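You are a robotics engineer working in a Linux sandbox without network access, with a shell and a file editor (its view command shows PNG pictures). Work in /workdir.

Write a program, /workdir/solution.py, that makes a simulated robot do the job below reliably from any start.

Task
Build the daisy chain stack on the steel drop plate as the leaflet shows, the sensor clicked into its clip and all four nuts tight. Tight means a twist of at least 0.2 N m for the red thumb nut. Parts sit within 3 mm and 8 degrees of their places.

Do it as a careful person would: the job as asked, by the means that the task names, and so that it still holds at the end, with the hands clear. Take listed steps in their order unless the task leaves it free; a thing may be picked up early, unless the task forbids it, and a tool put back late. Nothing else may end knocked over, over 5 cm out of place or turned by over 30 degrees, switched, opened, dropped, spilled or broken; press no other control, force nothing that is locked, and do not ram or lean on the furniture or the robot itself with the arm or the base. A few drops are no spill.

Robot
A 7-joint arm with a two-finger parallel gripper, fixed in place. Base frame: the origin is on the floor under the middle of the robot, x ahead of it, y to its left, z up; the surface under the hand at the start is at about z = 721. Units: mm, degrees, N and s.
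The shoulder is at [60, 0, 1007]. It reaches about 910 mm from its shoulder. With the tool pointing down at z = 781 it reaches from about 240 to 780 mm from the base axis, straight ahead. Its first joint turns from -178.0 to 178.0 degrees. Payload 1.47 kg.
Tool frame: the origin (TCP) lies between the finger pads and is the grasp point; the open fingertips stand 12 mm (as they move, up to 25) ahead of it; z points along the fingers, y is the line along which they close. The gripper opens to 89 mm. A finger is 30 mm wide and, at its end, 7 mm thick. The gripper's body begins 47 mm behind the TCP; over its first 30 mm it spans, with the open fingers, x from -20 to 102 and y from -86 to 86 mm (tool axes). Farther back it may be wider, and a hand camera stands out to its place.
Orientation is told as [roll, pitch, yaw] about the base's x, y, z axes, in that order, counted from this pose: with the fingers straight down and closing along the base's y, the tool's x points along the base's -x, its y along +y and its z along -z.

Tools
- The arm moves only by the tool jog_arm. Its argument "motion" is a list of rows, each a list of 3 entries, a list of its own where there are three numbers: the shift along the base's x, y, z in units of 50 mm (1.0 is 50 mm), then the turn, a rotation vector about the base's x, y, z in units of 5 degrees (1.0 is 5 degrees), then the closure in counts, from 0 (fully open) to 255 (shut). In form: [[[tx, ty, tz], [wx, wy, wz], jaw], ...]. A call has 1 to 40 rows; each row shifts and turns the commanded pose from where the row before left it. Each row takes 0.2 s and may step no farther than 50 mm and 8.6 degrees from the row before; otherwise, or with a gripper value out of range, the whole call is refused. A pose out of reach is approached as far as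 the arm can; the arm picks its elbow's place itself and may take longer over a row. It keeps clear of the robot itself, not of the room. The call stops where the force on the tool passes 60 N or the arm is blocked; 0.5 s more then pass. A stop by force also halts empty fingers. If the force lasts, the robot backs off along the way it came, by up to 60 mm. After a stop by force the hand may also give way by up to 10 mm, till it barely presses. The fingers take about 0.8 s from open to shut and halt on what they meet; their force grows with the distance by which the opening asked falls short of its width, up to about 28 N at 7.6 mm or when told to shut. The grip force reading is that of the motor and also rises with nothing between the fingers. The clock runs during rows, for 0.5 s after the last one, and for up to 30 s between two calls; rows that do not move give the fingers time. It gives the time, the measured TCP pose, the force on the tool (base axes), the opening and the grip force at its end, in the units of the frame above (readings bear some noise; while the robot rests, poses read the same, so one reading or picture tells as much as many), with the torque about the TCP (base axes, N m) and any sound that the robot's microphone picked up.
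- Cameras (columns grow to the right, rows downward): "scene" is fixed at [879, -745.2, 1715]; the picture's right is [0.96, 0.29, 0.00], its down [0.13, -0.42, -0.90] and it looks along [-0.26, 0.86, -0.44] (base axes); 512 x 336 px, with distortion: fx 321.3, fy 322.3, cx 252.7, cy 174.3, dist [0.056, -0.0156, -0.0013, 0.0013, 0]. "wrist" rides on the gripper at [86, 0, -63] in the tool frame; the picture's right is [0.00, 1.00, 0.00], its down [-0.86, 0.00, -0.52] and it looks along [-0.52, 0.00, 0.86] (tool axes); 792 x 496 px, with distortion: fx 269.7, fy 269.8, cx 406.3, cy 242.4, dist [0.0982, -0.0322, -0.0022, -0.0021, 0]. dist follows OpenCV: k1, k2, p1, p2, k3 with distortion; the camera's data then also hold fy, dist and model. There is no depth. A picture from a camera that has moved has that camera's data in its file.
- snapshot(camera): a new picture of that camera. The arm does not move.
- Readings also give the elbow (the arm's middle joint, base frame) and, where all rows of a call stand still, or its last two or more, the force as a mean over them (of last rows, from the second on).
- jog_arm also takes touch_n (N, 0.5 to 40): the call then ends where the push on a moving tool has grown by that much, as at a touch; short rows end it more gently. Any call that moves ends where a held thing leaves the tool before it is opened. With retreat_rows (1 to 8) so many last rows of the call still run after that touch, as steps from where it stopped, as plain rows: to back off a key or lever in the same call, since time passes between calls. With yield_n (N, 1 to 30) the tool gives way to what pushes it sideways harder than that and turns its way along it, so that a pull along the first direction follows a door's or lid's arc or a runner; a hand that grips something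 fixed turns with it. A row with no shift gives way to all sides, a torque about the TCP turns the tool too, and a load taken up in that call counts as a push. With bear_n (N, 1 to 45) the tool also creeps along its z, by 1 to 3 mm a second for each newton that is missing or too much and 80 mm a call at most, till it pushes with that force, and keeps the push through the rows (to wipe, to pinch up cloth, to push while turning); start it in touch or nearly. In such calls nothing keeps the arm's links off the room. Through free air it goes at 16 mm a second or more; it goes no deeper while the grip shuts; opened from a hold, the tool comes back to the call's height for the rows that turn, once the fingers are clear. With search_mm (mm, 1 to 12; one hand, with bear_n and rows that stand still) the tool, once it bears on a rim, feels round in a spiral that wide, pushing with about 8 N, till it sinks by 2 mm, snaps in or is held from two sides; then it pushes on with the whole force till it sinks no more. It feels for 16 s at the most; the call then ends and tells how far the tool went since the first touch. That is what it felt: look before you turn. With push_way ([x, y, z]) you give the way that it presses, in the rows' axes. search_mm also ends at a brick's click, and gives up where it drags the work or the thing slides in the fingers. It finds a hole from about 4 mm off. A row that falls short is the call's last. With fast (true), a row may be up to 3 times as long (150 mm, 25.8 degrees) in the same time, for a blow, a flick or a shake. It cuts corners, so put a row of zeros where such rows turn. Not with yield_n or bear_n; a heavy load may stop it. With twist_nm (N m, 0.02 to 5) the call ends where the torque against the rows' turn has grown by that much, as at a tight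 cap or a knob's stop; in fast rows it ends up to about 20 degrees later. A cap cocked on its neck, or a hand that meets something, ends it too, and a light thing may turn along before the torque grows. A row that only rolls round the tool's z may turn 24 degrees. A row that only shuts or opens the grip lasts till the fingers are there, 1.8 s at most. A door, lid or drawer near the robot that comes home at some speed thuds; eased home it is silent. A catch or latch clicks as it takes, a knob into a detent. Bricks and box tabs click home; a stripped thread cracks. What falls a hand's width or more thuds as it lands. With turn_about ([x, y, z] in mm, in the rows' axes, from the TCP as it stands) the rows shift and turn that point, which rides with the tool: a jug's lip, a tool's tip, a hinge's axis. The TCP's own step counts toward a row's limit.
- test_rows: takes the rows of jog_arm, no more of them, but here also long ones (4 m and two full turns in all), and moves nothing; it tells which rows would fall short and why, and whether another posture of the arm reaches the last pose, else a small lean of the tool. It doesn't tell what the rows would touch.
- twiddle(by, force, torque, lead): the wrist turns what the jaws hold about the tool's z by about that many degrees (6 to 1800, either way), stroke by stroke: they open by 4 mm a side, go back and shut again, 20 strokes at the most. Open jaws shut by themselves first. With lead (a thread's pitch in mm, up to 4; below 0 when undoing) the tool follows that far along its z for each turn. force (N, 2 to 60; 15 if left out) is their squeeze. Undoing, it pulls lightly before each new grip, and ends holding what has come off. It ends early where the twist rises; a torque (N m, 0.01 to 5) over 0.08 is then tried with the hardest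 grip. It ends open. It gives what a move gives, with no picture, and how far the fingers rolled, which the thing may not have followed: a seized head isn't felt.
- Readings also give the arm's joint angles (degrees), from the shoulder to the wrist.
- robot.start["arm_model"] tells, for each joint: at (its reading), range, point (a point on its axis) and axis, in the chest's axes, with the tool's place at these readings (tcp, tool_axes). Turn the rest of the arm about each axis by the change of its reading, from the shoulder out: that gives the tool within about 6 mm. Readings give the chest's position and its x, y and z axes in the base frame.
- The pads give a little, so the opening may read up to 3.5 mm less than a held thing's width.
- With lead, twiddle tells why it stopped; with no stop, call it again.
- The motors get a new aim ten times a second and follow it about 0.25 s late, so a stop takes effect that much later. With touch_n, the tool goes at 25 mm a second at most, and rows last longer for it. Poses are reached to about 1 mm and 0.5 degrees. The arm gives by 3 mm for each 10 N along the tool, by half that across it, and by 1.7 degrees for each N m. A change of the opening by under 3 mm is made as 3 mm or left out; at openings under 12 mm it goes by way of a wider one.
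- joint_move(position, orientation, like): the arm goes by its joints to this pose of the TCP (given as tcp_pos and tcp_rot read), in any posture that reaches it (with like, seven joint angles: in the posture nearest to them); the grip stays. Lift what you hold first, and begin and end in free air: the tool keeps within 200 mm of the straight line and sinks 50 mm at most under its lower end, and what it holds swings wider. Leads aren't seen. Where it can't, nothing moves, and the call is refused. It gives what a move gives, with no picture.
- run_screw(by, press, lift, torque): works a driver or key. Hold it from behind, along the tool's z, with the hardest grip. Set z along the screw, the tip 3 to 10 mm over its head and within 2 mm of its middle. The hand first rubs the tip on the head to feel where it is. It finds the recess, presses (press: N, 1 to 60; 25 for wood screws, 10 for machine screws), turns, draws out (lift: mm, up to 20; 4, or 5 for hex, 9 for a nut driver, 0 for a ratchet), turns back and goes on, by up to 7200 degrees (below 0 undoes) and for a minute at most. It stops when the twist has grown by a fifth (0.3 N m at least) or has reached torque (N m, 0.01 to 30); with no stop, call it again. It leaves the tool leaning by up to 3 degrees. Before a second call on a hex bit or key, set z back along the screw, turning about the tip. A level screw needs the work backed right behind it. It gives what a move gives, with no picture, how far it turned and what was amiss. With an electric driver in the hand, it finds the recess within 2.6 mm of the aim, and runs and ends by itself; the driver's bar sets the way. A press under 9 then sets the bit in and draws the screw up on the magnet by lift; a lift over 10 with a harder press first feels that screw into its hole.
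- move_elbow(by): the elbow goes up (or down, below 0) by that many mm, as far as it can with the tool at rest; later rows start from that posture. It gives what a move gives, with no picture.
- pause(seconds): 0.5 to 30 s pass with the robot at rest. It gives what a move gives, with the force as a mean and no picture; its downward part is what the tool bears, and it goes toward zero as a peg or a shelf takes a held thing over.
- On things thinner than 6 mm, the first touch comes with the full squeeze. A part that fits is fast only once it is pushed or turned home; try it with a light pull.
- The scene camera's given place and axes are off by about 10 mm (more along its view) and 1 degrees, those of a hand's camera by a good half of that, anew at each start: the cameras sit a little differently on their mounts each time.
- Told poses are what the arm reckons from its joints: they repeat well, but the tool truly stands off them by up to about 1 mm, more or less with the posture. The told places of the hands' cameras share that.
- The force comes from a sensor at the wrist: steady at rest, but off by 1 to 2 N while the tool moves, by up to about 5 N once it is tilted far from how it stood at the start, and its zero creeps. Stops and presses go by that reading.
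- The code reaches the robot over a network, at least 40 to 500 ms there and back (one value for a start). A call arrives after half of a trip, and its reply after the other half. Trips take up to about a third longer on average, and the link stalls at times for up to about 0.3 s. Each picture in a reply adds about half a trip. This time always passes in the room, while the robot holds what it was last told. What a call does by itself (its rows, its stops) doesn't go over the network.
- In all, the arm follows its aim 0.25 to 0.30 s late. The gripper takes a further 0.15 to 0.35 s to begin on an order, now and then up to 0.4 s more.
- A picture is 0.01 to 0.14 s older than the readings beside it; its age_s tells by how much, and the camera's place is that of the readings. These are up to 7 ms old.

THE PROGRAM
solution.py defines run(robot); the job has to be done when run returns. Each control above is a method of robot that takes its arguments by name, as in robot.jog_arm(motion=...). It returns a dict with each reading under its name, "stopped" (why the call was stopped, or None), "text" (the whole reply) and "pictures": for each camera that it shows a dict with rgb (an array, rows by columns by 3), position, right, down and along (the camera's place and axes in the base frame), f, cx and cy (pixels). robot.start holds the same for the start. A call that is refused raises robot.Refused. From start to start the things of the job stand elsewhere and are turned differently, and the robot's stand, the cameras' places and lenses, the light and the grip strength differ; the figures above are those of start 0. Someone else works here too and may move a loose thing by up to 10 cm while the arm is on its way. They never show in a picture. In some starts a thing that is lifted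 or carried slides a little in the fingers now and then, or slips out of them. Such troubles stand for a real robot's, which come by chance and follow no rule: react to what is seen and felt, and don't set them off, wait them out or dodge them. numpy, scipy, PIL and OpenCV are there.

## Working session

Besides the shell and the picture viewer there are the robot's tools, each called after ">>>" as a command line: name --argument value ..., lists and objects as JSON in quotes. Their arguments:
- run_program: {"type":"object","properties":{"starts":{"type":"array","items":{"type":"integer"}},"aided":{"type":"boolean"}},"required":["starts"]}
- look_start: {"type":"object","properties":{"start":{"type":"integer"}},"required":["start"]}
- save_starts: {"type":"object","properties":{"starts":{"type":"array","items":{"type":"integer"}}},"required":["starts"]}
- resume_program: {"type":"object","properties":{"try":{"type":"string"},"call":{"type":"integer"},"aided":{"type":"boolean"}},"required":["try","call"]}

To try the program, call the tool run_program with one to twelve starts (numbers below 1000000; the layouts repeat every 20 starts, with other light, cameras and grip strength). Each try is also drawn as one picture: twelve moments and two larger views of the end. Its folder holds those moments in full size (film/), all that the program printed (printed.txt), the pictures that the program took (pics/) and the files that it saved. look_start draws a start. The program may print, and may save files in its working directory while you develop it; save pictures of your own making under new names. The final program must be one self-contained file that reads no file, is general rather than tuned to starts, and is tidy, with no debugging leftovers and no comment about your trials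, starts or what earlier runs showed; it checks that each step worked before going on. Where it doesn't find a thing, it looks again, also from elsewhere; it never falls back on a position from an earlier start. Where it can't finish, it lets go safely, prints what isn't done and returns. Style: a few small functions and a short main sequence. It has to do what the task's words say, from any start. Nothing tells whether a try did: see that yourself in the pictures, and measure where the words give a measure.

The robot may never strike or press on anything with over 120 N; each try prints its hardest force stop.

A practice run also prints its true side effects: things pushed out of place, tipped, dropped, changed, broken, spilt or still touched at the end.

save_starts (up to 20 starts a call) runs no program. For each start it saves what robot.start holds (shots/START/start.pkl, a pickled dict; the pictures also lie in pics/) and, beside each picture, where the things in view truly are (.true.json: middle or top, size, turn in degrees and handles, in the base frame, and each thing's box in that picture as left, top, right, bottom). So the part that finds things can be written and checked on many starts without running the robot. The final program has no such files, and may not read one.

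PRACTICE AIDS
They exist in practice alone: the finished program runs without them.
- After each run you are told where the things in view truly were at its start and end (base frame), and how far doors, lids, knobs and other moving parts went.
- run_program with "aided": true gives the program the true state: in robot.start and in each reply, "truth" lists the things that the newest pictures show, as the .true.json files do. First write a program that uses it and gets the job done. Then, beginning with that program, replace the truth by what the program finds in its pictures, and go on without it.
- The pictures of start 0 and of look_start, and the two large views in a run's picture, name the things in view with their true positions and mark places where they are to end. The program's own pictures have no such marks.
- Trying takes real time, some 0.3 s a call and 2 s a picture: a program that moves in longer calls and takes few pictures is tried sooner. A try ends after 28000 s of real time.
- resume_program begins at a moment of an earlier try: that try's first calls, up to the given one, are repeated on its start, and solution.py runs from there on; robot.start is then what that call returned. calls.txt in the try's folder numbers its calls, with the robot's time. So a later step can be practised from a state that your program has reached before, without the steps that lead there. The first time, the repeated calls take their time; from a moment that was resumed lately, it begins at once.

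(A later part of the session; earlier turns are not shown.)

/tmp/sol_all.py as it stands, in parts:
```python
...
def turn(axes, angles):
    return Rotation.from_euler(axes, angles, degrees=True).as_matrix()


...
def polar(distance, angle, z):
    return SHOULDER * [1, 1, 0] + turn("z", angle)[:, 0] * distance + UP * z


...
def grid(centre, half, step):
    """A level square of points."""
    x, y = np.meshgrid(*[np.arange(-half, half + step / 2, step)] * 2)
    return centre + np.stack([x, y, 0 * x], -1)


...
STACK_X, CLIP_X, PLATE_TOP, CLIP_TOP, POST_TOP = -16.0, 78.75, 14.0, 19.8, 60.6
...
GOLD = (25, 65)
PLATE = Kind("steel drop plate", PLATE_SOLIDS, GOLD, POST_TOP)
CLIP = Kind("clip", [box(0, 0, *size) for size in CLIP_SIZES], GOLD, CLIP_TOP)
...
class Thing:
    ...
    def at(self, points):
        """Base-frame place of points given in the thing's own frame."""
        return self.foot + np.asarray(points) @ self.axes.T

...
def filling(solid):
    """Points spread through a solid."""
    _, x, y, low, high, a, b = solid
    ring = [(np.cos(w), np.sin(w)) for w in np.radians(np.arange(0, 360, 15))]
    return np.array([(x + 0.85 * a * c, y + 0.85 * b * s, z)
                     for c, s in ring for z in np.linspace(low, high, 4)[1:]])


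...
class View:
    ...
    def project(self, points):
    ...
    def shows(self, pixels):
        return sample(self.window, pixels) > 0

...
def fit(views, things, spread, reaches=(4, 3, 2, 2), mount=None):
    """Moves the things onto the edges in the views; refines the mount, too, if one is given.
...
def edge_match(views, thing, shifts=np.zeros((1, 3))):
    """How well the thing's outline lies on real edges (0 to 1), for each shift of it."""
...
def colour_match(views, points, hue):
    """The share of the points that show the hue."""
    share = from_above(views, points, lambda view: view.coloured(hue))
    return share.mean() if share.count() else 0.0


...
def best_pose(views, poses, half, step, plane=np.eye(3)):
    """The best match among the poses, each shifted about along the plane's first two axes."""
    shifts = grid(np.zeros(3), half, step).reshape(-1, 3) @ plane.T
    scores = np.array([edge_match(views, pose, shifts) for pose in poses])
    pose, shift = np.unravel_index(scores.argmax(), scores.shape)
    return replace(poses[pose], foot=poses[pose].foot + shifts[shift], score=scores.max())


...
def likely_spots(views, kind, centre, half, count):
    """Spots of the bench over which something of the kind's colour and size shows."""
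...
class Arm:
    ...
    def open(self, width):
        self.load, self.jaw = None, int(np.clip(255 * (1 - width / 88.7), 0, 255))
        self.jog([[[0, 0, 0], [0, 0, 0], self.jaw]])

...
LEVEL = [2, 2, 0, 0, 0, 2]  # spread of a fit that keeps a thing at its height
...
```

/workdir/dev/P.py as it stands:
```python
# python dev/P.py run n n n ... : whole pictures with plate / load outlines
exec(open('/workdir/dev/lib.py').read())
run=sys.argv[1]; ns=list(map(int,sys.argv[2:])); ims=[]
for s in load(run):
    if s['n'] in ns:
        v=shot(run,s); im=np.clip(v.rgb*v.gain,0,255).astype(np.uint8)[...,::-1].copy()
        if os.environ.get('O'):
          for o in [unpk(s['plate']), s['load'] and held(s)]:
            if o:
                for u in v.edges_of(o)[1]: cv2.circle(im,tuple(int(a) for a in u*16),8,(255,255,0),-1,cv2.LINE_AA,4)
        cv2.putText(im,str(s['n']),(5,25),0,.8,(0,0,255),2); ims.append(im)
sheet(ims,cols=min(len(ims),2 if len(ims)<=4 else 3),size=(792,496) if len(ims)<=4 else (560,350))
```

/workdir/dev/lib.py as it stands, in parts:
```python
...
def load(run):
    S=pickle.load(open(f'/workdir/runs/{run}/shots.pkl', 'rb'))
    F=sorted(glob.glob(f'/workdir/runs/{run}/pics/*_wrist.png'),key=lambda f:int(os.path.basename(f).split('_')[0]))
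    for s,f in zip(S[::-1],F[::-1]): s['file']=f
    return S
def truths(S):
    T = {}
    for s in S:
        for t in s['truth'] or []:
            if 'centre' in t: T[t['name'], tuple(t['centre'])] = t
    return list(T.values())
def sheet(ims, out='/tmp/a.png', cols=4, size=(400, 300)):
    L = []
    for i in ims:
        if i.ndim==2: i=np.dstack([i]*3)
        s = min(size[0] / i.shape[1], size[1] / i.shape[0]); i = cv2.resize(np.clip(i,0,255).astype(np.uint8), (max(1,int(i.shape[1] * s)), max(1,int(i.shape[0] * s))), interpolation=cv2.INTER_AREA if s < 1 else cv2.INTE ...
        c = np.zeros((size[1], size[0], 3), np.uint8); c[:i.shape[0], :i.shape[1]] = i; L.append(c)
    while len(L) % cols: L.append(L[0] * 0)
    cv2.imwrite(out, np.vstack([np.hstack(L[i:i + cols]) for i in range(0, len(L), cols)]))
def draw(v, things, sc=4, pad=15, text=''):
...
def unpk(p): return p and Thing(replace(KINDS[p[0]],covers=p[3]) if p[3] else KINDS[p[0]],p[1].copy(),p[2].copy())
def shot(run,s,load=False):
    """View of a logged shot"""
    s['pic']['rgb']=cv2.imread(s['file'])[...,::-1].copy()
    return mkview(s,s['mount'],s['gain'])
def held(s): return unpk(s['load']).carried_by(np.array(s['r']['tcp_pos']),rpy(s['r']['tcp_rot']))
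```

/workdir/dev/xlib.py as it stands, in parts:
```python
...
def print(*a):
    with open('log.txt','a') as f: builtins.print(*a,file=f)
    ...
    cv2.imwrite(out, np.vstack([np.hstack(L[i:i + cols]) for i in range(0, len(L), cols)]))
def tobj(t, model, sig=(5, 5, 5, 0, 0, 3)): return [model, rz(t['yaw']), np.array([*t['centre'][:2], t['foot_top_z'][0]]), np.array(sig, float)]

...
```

>>> resume_program --try "011_start42" --call 865 --aided true

```text
start 42: the program ran to its end; ended at 1662 s after 59 calls; force stops 0; side effects: none; picture: runs/012_start42/film.png
truly, at the start (base frame, mm): short silver spacer middle [326.0, 324.0, 732.0], turned -9.0 degrees; long brass spacer middle [525.0, 196.0, 738.0], turned 16.0 degrees; long brass spacer middle [685.0, 29.0, 738.0], turned 94.0 degrees; short silver spacer middle [591.0, 377.0, 732.0], turned 142.0 degrees; long brass spacer middle [794.0, 117.0, 738.0], turned -120.0 degrees; short silver spacer middle [433.0, 76.0, 732.0], turned -4.0 degrees; long brass spacer middle [737.0, 90.0, 738.0], turned -150.0 degrees; green daisy chain board middle [270.0, 412.0, 735.0], turned -142.0 degrees; blue daisy chain board middle [392.0, 598.0, 735.0], turned 39.0 degrees; red thumb nut middle [641.0, 335.0, 734.0], turned 155.0 degrees; red thumb nut middle [678.0, 277.0, 734.0], turned 138.0 degrees; red thumb nut middle [558.0, 340.0, 734.0], turned 61.0 degrees; red thumb nut middle [345.0, 229.0, 734.0], turned 73.0 degrees; purple shock sensor middle [392.0, 491.0, 734.0], turned -117.0 degrees; steel drop plate middle [449.0, 304.0, 757.0], turned -49.0 degrees
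truly, at the end (base frame, mm): long brass spacer middle [380.0, 339.0, 766.0], turned 3.0 degrees; long brass spacer middle [452.0, 254.0, 766.0], turned 101.0 degrees; long brass spacer middle [496.0, 292.0, 766.0], turned 54.0 degrees; green daisy chain board middle [438.0, 315.0, 761.0], turned -49.0 degrees; blue daisy chain board middle [438.0, 316.0, 786.0], turned 130.0 degrees; red thumb nut middle [641.0, 335.0, 734.0], turned 155.0 degrees; red thumb nut middle [678.0, 277.0, 734.0], turned 138.0 degrees; red thumb nut middle [424.0, 377.0, 787.0], turned -170.0 degrees; red thumb nut middle [497.0, 292.0, 787.0], turned -164.0 degrees; purple shock sensor middle [500.0, 244.0, 753.0], turned 132.0 degrees; steel drop plate middle [449.0, 304.0, 757.0], turned -49.0 degrees; daisy chain stack leaflet middle [744.0, 444.0, 859.0], turned -49.0 degrees; red banana plug middle [785.0, -1.0, 733.0], turned -79.0 degrees; red banana plug middle [754.0, -33.0, 732.0], turned -60.0 degrees; red test lead middle [700.0, -95.0, 730.0]
s -3.4 -0.01 24.4 27.7 [-84.0] 
a -39.1 -0.02 24.1 27.8 [-117.0] 
0 -42.4 0.0 24.1 28.2 [-120.0] 
1 -44.9 -0.01 24.1 27.9 [-122.0] 
2 -48.2 0.01 24.1 28.4 [-126.0] 
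3 -51.3 0.02 24.1 27.5 [-128.0] 
4 -54.0 0.0 24.1 27.4 [-131.0] 
5 -57.3 0.02 24.1 27.8 [-134.0] 
6 -60.2 0.02 24.1 27.7 [-137.0] 
7 -63.0 0.07 24.1 28.0 [-139.0] 
8 -66.1 0.07 23.5 27.7 [-142.0] 
9 -69.1 0.08 23.5 27.7 [-144.0] 
10 -71.9 0.08 23.5 28.2 [-147.0] 
11 -74.8 0.13 23.5 28.2 [-149.0] 
12 -78.1 0.11 24.1 28.2 [-152.0] 
13 -80.9 0.12 24.1 27.6 [-154.0] 
14 -83.9 0.17 24.1 27.5 [-156.0] 
15 -86.7 0.2 24.1 27.9 [-159.0] 
16 -89.7 0.23 24.1 28.4 [-161.0] 
17 -92.8 0.21 24.4 28.3 [-162.0] 
18 -95.9 0.16 24.4 28.2 [-162.0] 
19 -98.9 0.08 24.4 28.0 [-162.0] 
20 -101.9 0.07 24.4 28.2 [-162.0] 
21 -104.8 0.08 24.4 27.7 [-162.0] 
22 -108.1 0.0 24.4 28.2 [-162.0] 
23 -111.5 -0.02 24.4 27.7 [-162.0] 
24 -114.3 -0.05 24.1 28.3 [-162.0] 
25 -117.0 0.08 23.5 27.4 [-162.0] 
time: 1650.8
tcp_pos: [496.1, 292.3, 808.2]
tcp_rot: [0.2, - []
tw 150.4 -0.03 36.0 0.1 [-163.0] 
[]
tw 60.6 -0.03 36.0 0.0 [-164.0] 
time: 1661.2
tcp_pos: [495.8, 292.4, 808.1]
tcp_rot: [0.1, 0.4, 60.6]
force: [0.4, 0.4, -0.5]
mean force: [0.17, 0.29, -0.27]
torque: [-0.06, 0.04, -0.03]
grip_width: 36.0
finger_force: 0.0
joint angles: [51.1, 24.1, -18.3, 114.5, 10.7, 43.4, 145.8]
elbow: [176.0, 117.9, 1254.0]
chest position: [0.0, 0.2, 1007.1]
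chest axes: [[1.0, 0.0, 0.0], [0.0, 1.0, 0.0], [0.0, 0.0, 1.0]]
fingers rolled: 90.0
strokes: 2
```

```bash
cd /workdir; cat > solution.py <<'E'
import numpy as np
def run(robot):
    def yaw():
        T=robot.snapshot(camera='wrist')['truth']
        return [t['yaw'] for t in T if 'nut' in t['name'] and abs(t['centre'][0]-497)<10 and t['centre'][2]>770]
    def roll(a,n=1,j=255,**k): return robot.jog_arm(motion=[[[0,0,0],[0,0,-a/5/n],j]]*n,**k)
    def show(t,r): print(t,r['tcp_rot'][2],r['torque'][2],r['grip_width'],r['finger_force'],yaw(),(r['stopped'] or '')[:300])
    def back(a):
        roll(0,1,145); r0=roll(-a,int(a/23)+1,145); r=roll(0); print('  base',r0['torque'][2],r['torque'][2]); return r['torque'][2]-r0['torque'][2]
    show('seat',roll(120,15,twist_nm=.12))
    for step in (4,4,8,8,16,16,23.5,23.5):
        b=back(80); show(step,roll(step*round(70/step),round(70/step),twist_nm=.3-b))
E
```

```text
(no output)
```

>>> resume_program --try "011_start42" --call 865 --aided true

```text
start 42: the program ran to its end; ended at 1652 s after 42 calls; force stops 0; side effects: ds nut is still touched; picture: runs/013_start42/film.png
truly, at the start (base frame, mm): short silver spacer middle [326.0, 324.0, 732.0], turned -9.0 degrees; long brass spacer middle [525.0, 196.0, 738.0], turned 16.0 degrees; long brass spacer middle [685.0, 29.0, 738.0], turned 94.0 degrees; short silver spacer middle [591.0, 377.0, 732.0], turned 142.0 degrees; long brass spacer middle [794.0, 117.0, 738.0], turned -120.0 degrees; short silver spacer middle [433.0, 76.0, 732.0], turned -4.0 degrees; long brass spacer middle [737.0, 90.0, 738.0], turned -150.0 degrees; green daisy chain board middle [270.0, 412.0, 735.0], turned -142.0 degrees; blue daisy chain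 board middle [392.0, 598.0, 735.0], turned 39.0 degrees; red thumb nut middle [641.0, 335.0, 734.0], turned 155.0 degrees; red thumb nut middle [678.0, 277.0, 734.0], turned 138.0 degrees; red thumb nut middle [558.0, 340.0, 734.0], turned 61.0 degrees; red thumb nut middle [345.0, 229.0, 734.0], turned 73.0 degrees; purple shock sensor middle [392.0, 491.0, 734.0], turned -117.0 degrees; steel drop plate middle [449.0, 304.0, 757.0], turned -49.0 degrees
truly, at the end (base frame, mm): long brass spacer middle [380.0, 339.0, 766.0], turned 3.0 degrees; long brass spacer middle [452.0, 254.0, 766.0], turned 101.0 degrees; green daisy chain board middle [438.0, 315.0, 761.0], turned -49.0 degrees; blue daisy chain board middle [438.0, 317.0, 786.0], turned 130.0 degrees; red thumb nut middle [641.0, 335.0, 734.0], turned 155.0 degrees; red thumb nut middle [678.0, 277.0, 734.0], turned 138.0 degrees; red thumb nut middle [424.0, 377.0, 787.0], turned -170.0 degrees; red thumb nut middle [497.0, 292.0, 787.0], turned -165.0 degrees; purple shock sensor middle [500.0, 244.0, 753.0], turned 132.0 degrees; steel drop plate middle [449.0, 304.0, 757.0], turned -49.0 degrees; daisy chain stack leaflet middle [744.0, 444.0, 859.0], turned -49.0 degrees; red banana plug middle [785.0, -1.0, 733.0], turned -79.0 degrees; red banana plug middle [754.0, -33.0, 732.0], turned -60.0 degrees; red test lead middle [700.0, -95.0, 730.0]
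seat -69.6 -0.11 23.5 27.6 [-145.0] stopped in row 9: the torque grew by the amount asked; the commanded pose is now the measured one
  base -0.03 0.01
4 -29.9 -0.03 24.1 28.1 [-161.0] stopped in row 11: the torque grew by the amount asked; the commanded pose is now the measured one
  base -0.03 -0.07
4 -21.8 0.0 24.4 28.2 [-162.0] 
  base -0.04 0.01
8 -13.6 0.04 24.4 27.3 [-163.0] 
  base -0.05 -0.06
8 -5.3 0.21 24.4 27.9 [-164.0] 
  base -0.03 -0.02
16 10.2 0.01 24.4 28.0 [-164.0] 
  base -0.04 -0.02
16 10.3 0.04 24.4 27.8 [-164.0] 
  base -0.03 -0.02
23.5 3.5 -0.07 24.1 27.9 [-165.0] 
  base -0.03 -0.03
23.5 3.5 -0.1 24.1 27.4 [-165.0]
```

```bash
cd /workdir; cat > solution.py <<'E'
import numpy as np
def run(robot):
    def yaw():
        T=robot.snapshot(camera='wrist')['truth']
        return [t['yaw'] for t in T if 'nut' in t['name'] and abs(t['centre'][0]-497)<10 and t['centre'][2]>770]
    def roll(a,n=1,j=255,**k): return robot.jog_arm(motion=[[[0,0,0],[0,0,-a/5/n],j]]*n,**k)
    def show(t,r): print(t,r['tcp_pos'],r['tcp_rot'],r['force'],r['torque'][2],r['grip_width'],yaw(),(r['stopped'] or '')[:17])
    def back(a,dz=0):
        roll(0,1,145); r0=roll(-a,int(a/23)+1,145)
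        if dz: robot.jog_arm(motion=[[[0,0,dz/50],[0,0,0],145]])
        r=roll(0); return r['torque'][2]-r0['torque'][2]
    show('seat',roll(120,15,twist_nm=.12))
    back(80); show('n',roll(70,9,twist_nm=.5))
    back(80); show('slow',roll(58,39,twist_nm=.5))
    for dz in (-1.5,-1.5,-1,0):
        b=back(70,dz); show(dz,roll(70,18,twist_nm=.5))
    b=back(70,4); show('bear',roll(70,18,twist_nm=.5,bear_n=4))
    b=back(70,0); show('bear',roll(70,18,twist_nm=.5,bear_n=10))
E
```

```text
(no output)
```

>>> resume_program --try "011_start42" --call 865 --aided true

```text
start 42: the program ran to its end; ended at 1676 s after 46 calls; force stops 0; side effects: ds nut is still touched; ds upper is still touched; picture: runs/014_start42/film.png
truly, at the start (base frame, mm): short silver spacer middle [326.0, 324.0, 732.0], turned -9.0 degrees; long brass spacer middle [525.0, 196.0, 738.0], turned 16.0 degrees; long brass spacer middle [685.0, 29.0, 738.0], turned 94.0 degrees; short silver spacer middle [591.0, 377.0, 732.0], turned 142.0 degrees; long brass spacer middle [794.0, 117.0, 738.0], turned -120.0 degrees; short silver spacer middle [433.0, 76.0, 732.0], turned -4.0 degrees; long brass spacer middle [737.0, 90.0, 738.0], turned -150.0 degrees; green daisy chain board middle [270.0, 412.0, 735.0], turned -142.0 degrees; blue daisy chain board middle [392.0, 598.0, 735.0], turned 39.0 degrees; red thumb nut middle [641.0, 335.0, 734.0], turned 155.0 degrees; red thumb nut middle [678.0, 277.0, 734.0], turned 138.0 degrees; red thumb nut middle [558.0, 340.0, 734.0], turned 61.0 degrees; red thumb nut middle [345.0, 229.0, 734.0], turned 73.0 degrees; purple shock sensor middle [392.0, 491.0, 734.0], turned -117.0 degrees; steel drop plate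 middle [449.0, 304.0, 757.0], turned -49.0 degrees
truly, at the end (base frame, mm): green daisy chain board middle [438.0, 315.0, 761.0], turned -49.0 degrees; blue daisy chain board middle [438.0, 317.0, 786.0], turned 130.0 degrees; red thumb nut middle [641.0, 335.0, 734.0], turned 155.0 degrees; red thumb nut middle [678.0, 277.0, 734.0], turned 138.0 degrees; red thumb nut middle [424.0, 377.0, 787.0], turned -170.0 degrees; red thumb nut middle [497.0, 292.0, 787.0], turned 129.0 degrees; purple shock sensor middle [500.0, 244.0, 753.0], turned 132.0 degrees; steel drop plate middle [449.0, 304.0, 757.0], turned -49.0 degrees; daisy chain stack leaflet middle [744.0, 444.0, 859.0], turned -49.0 degrees; red banana plug middle [785.0, -1.0, 733.0], turned -79.0 degrees; red banana plug middle [754.0, -33.0, 732.0], turned -60.0 degrees; red test lead middle [700.0, -95.0, 730.0]
seat [496.4, 291.9, 809.1] [-0.1, -0.3, -69.6] [0.2, 0.3, -0.6] -0.11 23.5 [-145.0] stopped in row 9:
n [496.9, 291.2, 809.3] [-0.1, -0.4, -59.2] [2.7, 0.3, -0.5] 0.14 24.1 [-162.0] 
slow [496.7, 292.1, 809.2] [0.0, -0.2, -37.3] [0.4, 0.4, -0.6] 0.18 24.4 [-164.0] 
-1.5 [496.8, 291.7, 805.8] [-0.2, -0.1, -37.3] [1.3, 2.7, -0.4] 0.19 24.4 [-165.0] 
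-1.5 [496.7, 291.8, 805.6] [-0.1, -0.4, -37.2] [0.9, 0.7, -0.6] 0.19 24.1 [-166.0] 
-1 [496.6, 292.0, 804.7] [0.0, -0.1, -37.2] [0.3, 0.7, 0.0] 0.19 24.1 [-167.0] 
0 [496.6, 292.1, 805.0] [0.0, -0.3, -37.0] [0.4, 0.7, -0.2] 0.2 24.1 [-168.0] 
bear [496.8, 291.7, 804.5] [0.1, -0.3, -37.6] [0.5, 1.4, 3.5] 0.06 23.5 [-173.0] 
bear [496.9, 292.1, 804.4] [-0.2, 0.0, -37.1] [-1.1, -1.4, 8.7] 0.12 23.5 [129.0]
```

```bash
cd /workdir; cat > /tmp/t2.py <<'E'
exec(open('/workdir/dev/lib.py').read())
for run in ('011_start42','011_start28','011_start29','011_start41'):
    S=load(run); out=[]; last=None
    for i,s in enumerate(S):
        if s['name'].endswith('line_up.snap'): tag='L'
        elif s['name'].startswith('on_seat') and S[i-1]['name'].startswith('on_seat') and not S[i-2]['name'].startswith('on_seat'): tag='S'
        else: continue
        P=unpk(s['plate']); 
        V=[]
        for q in S[i-1:i+1]:
            v=shot(run,q)
            if q['load']:
                h=held(q); _,_,_,_,high,a,b=h.kind.solids[0]; v.screens.append(h.at([*product((-a, a), (-b, b), (0, high))]))
            V.append(v)
        p=best_pose(V,[replace(P,axes=P.axes@turn('z',o)) for o in range(-4,5)],6,1); fit(V,[p],LEVEL,(3,2,2))
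        f=max(best_pose(V,[replace(P,foot=P.foot+d,axes=P.axes@turn('z',o+y)) for o in range(-4,5,2)],6,1).score for d,y in (([40,0,0],0),([0,-50,0],15),([-30,30,0],0),([20,20,0],0)))
        out.append('%s%d:%d/%d(%.0f)'%(tag,len(P.kind.covers),100*edge_match(V,p)[0],100*f,np.linalg.norm(p.foot-P.foot)))
    print(run,' '.join(out))
E
python /tmp/t2.py; O=1 python dev/P.py 011_start42 310 636 640 724
```

```text
011_start42 L0:50/7(0) S0:45/7(0) L2:46/9(0) S2:33/6(1) L3:45/7(0) S3:39/5(0) L4:45/7(0) S4:43/7(0) L5:51/9(0) S5:46/7(0) S6:44/7(0) L6:47/14(0) S6:47/9(0) L8:39/5(0) S8:35/6(0) L9:45/9(0) S9:40/8(0) L10:40/7(1) S10:43/8(1) L11:47/15(0) S11:45/13(0) L12:48/14(0) S12:36/14(0) L14:46/10(0) S14:36/11(0) S14:36/9(0) L16:56/13(0) S16:36/12(1) S16:48/9(0) S18:41/10(0)
011_start28 L0:51/7(0) S0:46/7(0) L2:37/7(0) S2:33/7(1) L3:44/6(0) S3:40/6(0) L4:45/10(0) S4:44/9(0) L5:50/8(0) S5:47/6(0) L6:52/9(0) S6:39/10(1) L8:44/9(0) S8:32/5(0) L9:42/5(0) S9:39/6(0) L10:42/9(0) S10:42/8(0) L11:45/10(0) S11:46/11(0) L12:48/14(0) S12:49/13(0) L12:47/14(0) S12:34/11(1)
011_start29 L0:46/8(0) S0:49/8(4) S0:51/8(1) S0:51/8(1) S0:51/8(1) L0:49/8(0) S0:46/8(0) L2:47/7(0) S2:34/8(0) L3:46/5(0) S3:38/5(1) L4:46/11(0) S4:46/9(0) L4:47/12(0) S4:40/8(0) L5:49/8(0) S5:48/8(0) S6:44/9(1) L6:51/8(0) S6:40/6(0) L8:40/11(0) S8:34/6(1) L9:38/6(1) S9:39/7(1) L10:45/10(0) S10:44/10(0) L11:43/13(0) S11:34/13(1) L12:51/13(1) S12:31/11(1) S14:35/8(1)
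011_start41 L0:49/8(0) S0:46/8(0) L2:42/6(0) S2:33/7(0) L3:39/5(1) S3:37/5(1) L4:48/8(0) S4:42/8(0) L5:41/6(1) S5:46/7(1) L6:49/12(0) S6:39/9(0) L8:45/10(0) S8:32/6(0) L9:46/6(0) S9:41/6(0) L10:41/8(0) S10:39/9(1) L11:45/12(0) S11:35/12(2) L12:42/15(0) S12:36/12(1)
```

```bash
cd /workdir; grep ">" runs/011_start24/log.txt | cut -c1-250; W=190 dev/L 011_start30 38 166 "TRUE\|travel\|open\|on_seat" | cut -c1-150; W=250 dev/L 011_start29 510 545 "TRUE\|travel\|open\|on_seat"
```

```text
32 42   > get_to_know.find_plate.find clip: 
54 77   > get_to_know.find_plate.find clip: 
38 74 > .touch_plate z 712.60 mount [-3.04 2.06 -2.21 0.4 0.04 0.56]
39 76 raise_elbow {by: 200} [401.5 441.2 827.0] [0.2 -0.2 -129.1] F [-0.2 0.3 -0.1] Tz 0.0 w 18.9 J7 13 
45 82 > locate.find sensor: sensor [457.09 536.86 720.31] yaw -102.1 tilt 92.1/46 s=0.41
50 90 > pick.grasp.rate sensor [457. 536.53 720.31] yaw -101.2 tilt 92.1/47 s=0.44 loc [-54.72 103.12 7.71]
51 93 pick.grasp {touch_n: 4} [464.3 543.7 743.3] [0.1 -0.3 -134.0] F [-0.2 0.6 -0.1] Tz 0.0 w 32.5 J7 17 
53 95 > pick.sight_load 0.6
58 104 set_down.feel {touch_n: 3} [267.3 548.9 743.6] [-0.2 2.2 159.0] F [-0.4 0.5 0.4] Tz 0.0 w 16.0 J7 100 foot [-191.14 -41.76 7.64] STOP stopped i
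66 117 > locate.find sensor: 
66 117 > locate.find sensor: 
88 142 > locate.take_stock.find sensor: sensor [258.3 551.48 720.24] yaw 49.3 tilt 89.6/-19 s=0.49
93 148 > locate.find sensor: 
93 148 > locate.find sensor: 
115 175 > locate.take_stock.find sensor: sensor [258.86 551.51 720.48] yaw -5.2 tilt 89.0/-17 s=0.43
120 183 > locate.find sensor: sensor [259.24 551.29 720.12] yaw 125.6 tilt 91.2/-18 s=0.48
125 194 > pick.grasp.rate sensor [259.45 551.52 720.12] yaw 124.2 tilt 91.2/-20 s=0.38 loc [-190.15 -41.48 7.52]
126 196 pick.grasp {touch_n: 4} [282.6 543.6 761.9] [0.5 54.9 -18.2] F [-0.2 -0.3 1.0] Tz -0.02 w 32.0 J7 -103 STOP stopped in row 4: touch
126 196 MISHAP pick.grasp something is in the fingers way
134 206 raise_elbow {by: 200} [482.8 341.1 827.6] [0.1 0.4 -17.8] F [0.1 0.8 0.2] Tz 0.02 w 88.7 J7 -114 
140 213 > locate.find sensor: sensor [259.46 551.69 719.71] yaw 178.3 tilt 91.0/-19 s=0.54
145 219 > pick.grasp.rate sensor [259.73 551.38 719.71] yaw 177.6 tilt 91.0/-20 s=0.42 loc [-190.04 -41.49 7.11]
146 221 pick.grasp {touch_n: 4} [283.5 542.8 762.4] [-0.5 54.7 -19.8] F [0.3 0.4 0.7] Tz 0.07 w 31.6 J7 -116 STOP stopped in row 4: touch
146 221 MISHAP pick.grasp something is in the fingers way
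154 232 raise_elbow {by: 200} [482.2 343.3 827.3] [0.0 -0.1 -19.1] F [-0.1 0.6 0.1] Tz 0.01 w 88.7 J7 -117 
160 238 > locate.find sensor: sensor [259.17 551.38 720.31] yaw -172.2 tilt 90.8/-19 s=0.53
165 246 > pick.grasp.rate sensor [259.5 551.52 720.31] yaw -173.3 tilt 90.8/-20 s=0.37 loc [-190.4 -41.35 7.71]
166 248 pick.grasp {touch_n: 4} [284.0 544.0 762.0] [-0.8 54.7 -19.8] F [0.1 -0.3 1.2] Tz -0.02 w 32.5 J7 -122 STOP stopped in row 4: touch
166 248 MISHAP pick.grasp something is in the fingers way
515 670 > locate.find green board: green [261.65 334.91 720.57] yaw -44.9 tilt 0.0/127 s=0.72
520 675 > pick.grasp.rate green [261.57 334.73 720.57] yaw -45.8 tilt 0.0/125 s=-0.05 loc [51.42 -133.83 -0.23]
520 675 MISHAP pick.grasp the green board has moved
539 695 > locate.find green board: 
539 695 > locate.find green board: 
```

```bash
cd /workdir; grep "find silver\|grasp.rate\|MISHAP" runs/011_start27/log.txt | sed -E 's/ +/ /g; s/silver( spacer)?//g; s/yaw [-0-9.]+//g; s/fetch.//; s/(\.[0-9])[0-9] /\1 /g' | cut -c1-330 | head -40; python - <<'E'
exec(open('/workdir/dev/lib.py').read())
seen=set()
for s in load('011_start27'):
    for t in s['truth']:
        if ('silver' in t['name'] or 'green' in t['name']) and tuple(t['centre']) not in seen and t['centre'][2]<725: seen.add(tuple(t['centre'])); print(s['n'],t['name'][:8],t['centre'],t.get('tilt'))
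E
```

```text
32 46 > get_to_know.take_stock.find :  [101.1 475.6 709.57]  tilt 0.0/104 s=0.6 |  [380.5 452.0 709.58]  tilt 0.0/95 s=0.5 |  [582.9 422.4 709.09]  tilt 0.0/-153 s=0.5 |  [188.5 341.6 709.37]  tilt 0.0/-94 s=0.5 |  [ 3.6 623.3 715.27]  tilt 0.0/-138 s=0.28
50 94 > pick.grasp.rate sensor [157.6 568.8 717.79]  tilt 89.4/-174 s=0.5 loc [-123.5 2.4 7.99]
72 127 > pick.grasp.rate sensor [ 10.4 476.2 709.85]  tilt 0.0/77 s=0.4 loc [-174.1 -163.9 0.05]
101 162 > locate.find :  [380.2 451.8 709.18]  tilt 0.0/-158 s=0.54
106 169 > pick.grasp.rate  [380.2 451.8 709.18]  tilt 0.0/-150 s=-0.0 loc [121.6 59.6 -0.62]
106 169 MISHAP pick.grasp the  has moved
119 186 > locate.find :  [100.9 475.9 709.98]  tilt 0.0/2 s=0.56
124 191 > pick.grasp.rate  [100.9 475.8 709.98]  tilt 0.0/103 s=0.4 loc [-105.4 -104.8 0.18]
156 232 > locate.find :  [188.8 341.9 710.59]  tilt 0.0/50 s=0.49
161 239 > pick.grasp.rate  [189.0 341.9 710.59]  tilt 0.0/56 s=0.3 loc [ 48.8 -148.3 0.79]
170 250 MISHAP put_on.line_up the  has slid in the fingers
188 274 > locate.find :  [152.2 428.1 710.06]  tilt 0.0/71 s=0.52
193 280 > pick.grasp.rate  [152.1 427.8 710.06]  tilt 0.0/70 s=0.3 loc [ -35.1 -107.6 0.26]
219 312 > locate.find :  [583.0 422.8 709.77]  tilt 0.0/-81 s=0.53
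224 317 > pick.grasp.rate  [582.8 423.0 709.77]  tilt 0.0/-45 s=0.5 loc [293.7 170.4 -0.03]
250 352 > locate.find :  [ 12.5 608.5 722.03]  tilt 94.3/57 s=0.4 |  [ 34.3 619.4 717.03]  tilt 91.2/51 s=0.3 |  [ 21.9 628.0 718.23]  tilt 89.8/52 s=0.35
255 360 > pick.grasp.rate  [ 12.4 609.3 722.03]  tilt 94.3/56 s=0.1 loc [-260.5 -62.1 12.23]
255 360 MISHAP pick.grasp the  has moved
268 374 > locate.find : 
268 374 > locate.find :  [ 7.6 619.0 722.3 ]  tilt 90.0/143 s=0.34
273 384 > locate.find :  [ 14.9 606.7 721.64]  tilt 88.5/49 s=0.32
278 394 > pick.grasp.rate  [ 14.8 606.6 721.64]  tilt 88.5/50 s=0.1 loc [-256.1 -62.4 11.84]
278 394 MISHAP pick.grasp the  has moved
291 411 > locate.find :  [ -1.8 620.0 717.59]  tilt 91.2/61 s=0.37
297 420 > pick.grasp.rate  [ -2.5 619.3 717.59]  tilt 91.2/60 s=0.1 loc [-277.4 -64.0 7.79]
297 420 MISHAP pick.grasp the  has moved
310 435 > locate.find :  [ 7.6 618.9 722.09]  tilt 90.8/142 s=0.34
315 442 > pick.grasp.rate  [ 8.1 619.0 722.09]  tilt 90.8/144 s=0.2 loc [-269.1 -57.2 12.29]
319 448 MISHAP pick.rise.move.__init__ the  slipped out of the fingers
331 462 > locate.find :  [-10.1 609.8 722.66]  tilt 89.3/31 s=0.3 |  [ -0.8 594.6 722.33]  tilt 88.7/32 s=0.35
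336 469 > pick.grasp.rate  [ -9.8 609.7 722.66]  tilt 89.3/31 s=0.1 loc [-276.7 -76.3 12.86]
336 469 MISHAP pick.grasp the  has moved
349 486 > locate.find :  [ -3.3 607.5 722.22]  tilt 90.0/122 s=0.36
354 494 > pick.grasp.rate  [ -3.3 608.1 722.22]  tilt 90.0/121 s=0.3 loc [-270.8 -73.1 12.42]
371 521 > locate.find :  [ 28.5 496.9 721.83]  tilt 85.3/99 s=0.5 |  [ 7.4 493.3 731.09]  tilt 90.4/96 s=0.54
376 528 > pick.grasp.rate  [ 28.4 496.7 721.83]  tilt 85.3/99 s=0.1 loc [-173.8 -136.6 12.03]
376 528 MISHAP pick.grasp the  has moved
389 542 > locate.find : 
389 542 > locate.find :  [145.8 509.1 731.88]  tilt 90.4/48 s=0.33
394 550 > locate.find :  [175.9 511.6 724.29]  tilt 0.0/65 s=0.30
4 short si [188.0, 343.0, 716.0] 0
4 short si [380.0, 453.0, 716.0] 0
4 short si [100.0, 477.0, 716.0] 0
4 green da [10.0, 618.0, 719.0] 0
12 short si [582.0, 424.0, 716.0] 0
106 short si [442.0, 499.0, 716.0] 0
127 short si [100.0, 477.0, 717.0] 0
164 short si [189.0, 342.0, 717.0] 0
180 short si [152.0, 429.0, 716.0] 0
196 short si [152.0, 429.0, 717.0] 0
227 short si [583.0, 424.0, 717.0] 0
323 green da [-2.0, 605.0, 719.0] 0
369 green da [17.0, 501.0, 719.0] 0
```

```bash
cd /workdir; cat > /tmp/t3.py <<'E'
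exec(open('/workdir/dev/lib.py').read())
run='011_start24'; S=load(run); t=[t for t in truths(S) if 'drop' in t['name']][0]; print(t['centre'],t['yaw'],t['foot_top_z'],S[-1]['z'],S[-1]['mount'],S[-1]['gain'])
for s in S: s['mount']=S[-1]['mount']; s['gain']=S[-1]['gain']
V=[shot(run,s) for s in S[:15]]; z=S[-1]['z']
P=Thing(PLATE,turn('z',t['yaw']),np.array([*t['centre'][:2],z])); c=Thing(CLIP,P.axes,P.at([CLIP_X,0,0]))
sp=likely_spots(V,CLIP,polar(480,45,z),560,100); d=np.linalg.norm(sp-c.foot,axis=1); print(d.argmin(),d.min())
near=sorted([v for v in V if v.shows(v.project(grid(c.foot,12,24))).all()],key=lambda v:np.linalg.norm(v.eye-c.foot))
print([(round(edge_match([v],c)[0],2),round(colour_match([v],c.at(filling(c.kind.solids[0])),GOLD),2)) for v in near])
sheet([draw(v,[c],6,25) for v in near[:8]],size=(300,300))
E
python /tmp/t3.py; python dev/P.py 011_start29 537 539; cp /tmp/a.png /tmp/b.png; python /tmp/t3.py >/dev/null; python -c "
import cv2,numpy as np
a=cv2.imread('/tmp/a.png');b=cv2.imread('/tmp/b.png');b=cv2.resize(b,(1200,376));cv2.imwrite('/tmp/a.png',np.vstack([a,b]))"
```

```text
[373.0, 451.0, 754.0] -46.0 [724.0, 784.0] 738.8733436840348 [ 2.62  0.47 -2.27 -0.29  0.33  0.2 ] [1.01 1.05 1.04]
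6 3.729101277390654
[(np.float64(0.13), np.float64(0.5)), (np.float64(0.21), np.float64(0.54)), (np.float64(0.01), np.float64(0.17)), (np.float64(-0.01), np.float64(0.35)), (np.float64(-0.16), np.float64(0.15)), (np.float64(0.21), np.float64(0.54)), (np.float64(-0.2), np.float64(0.21))]
```

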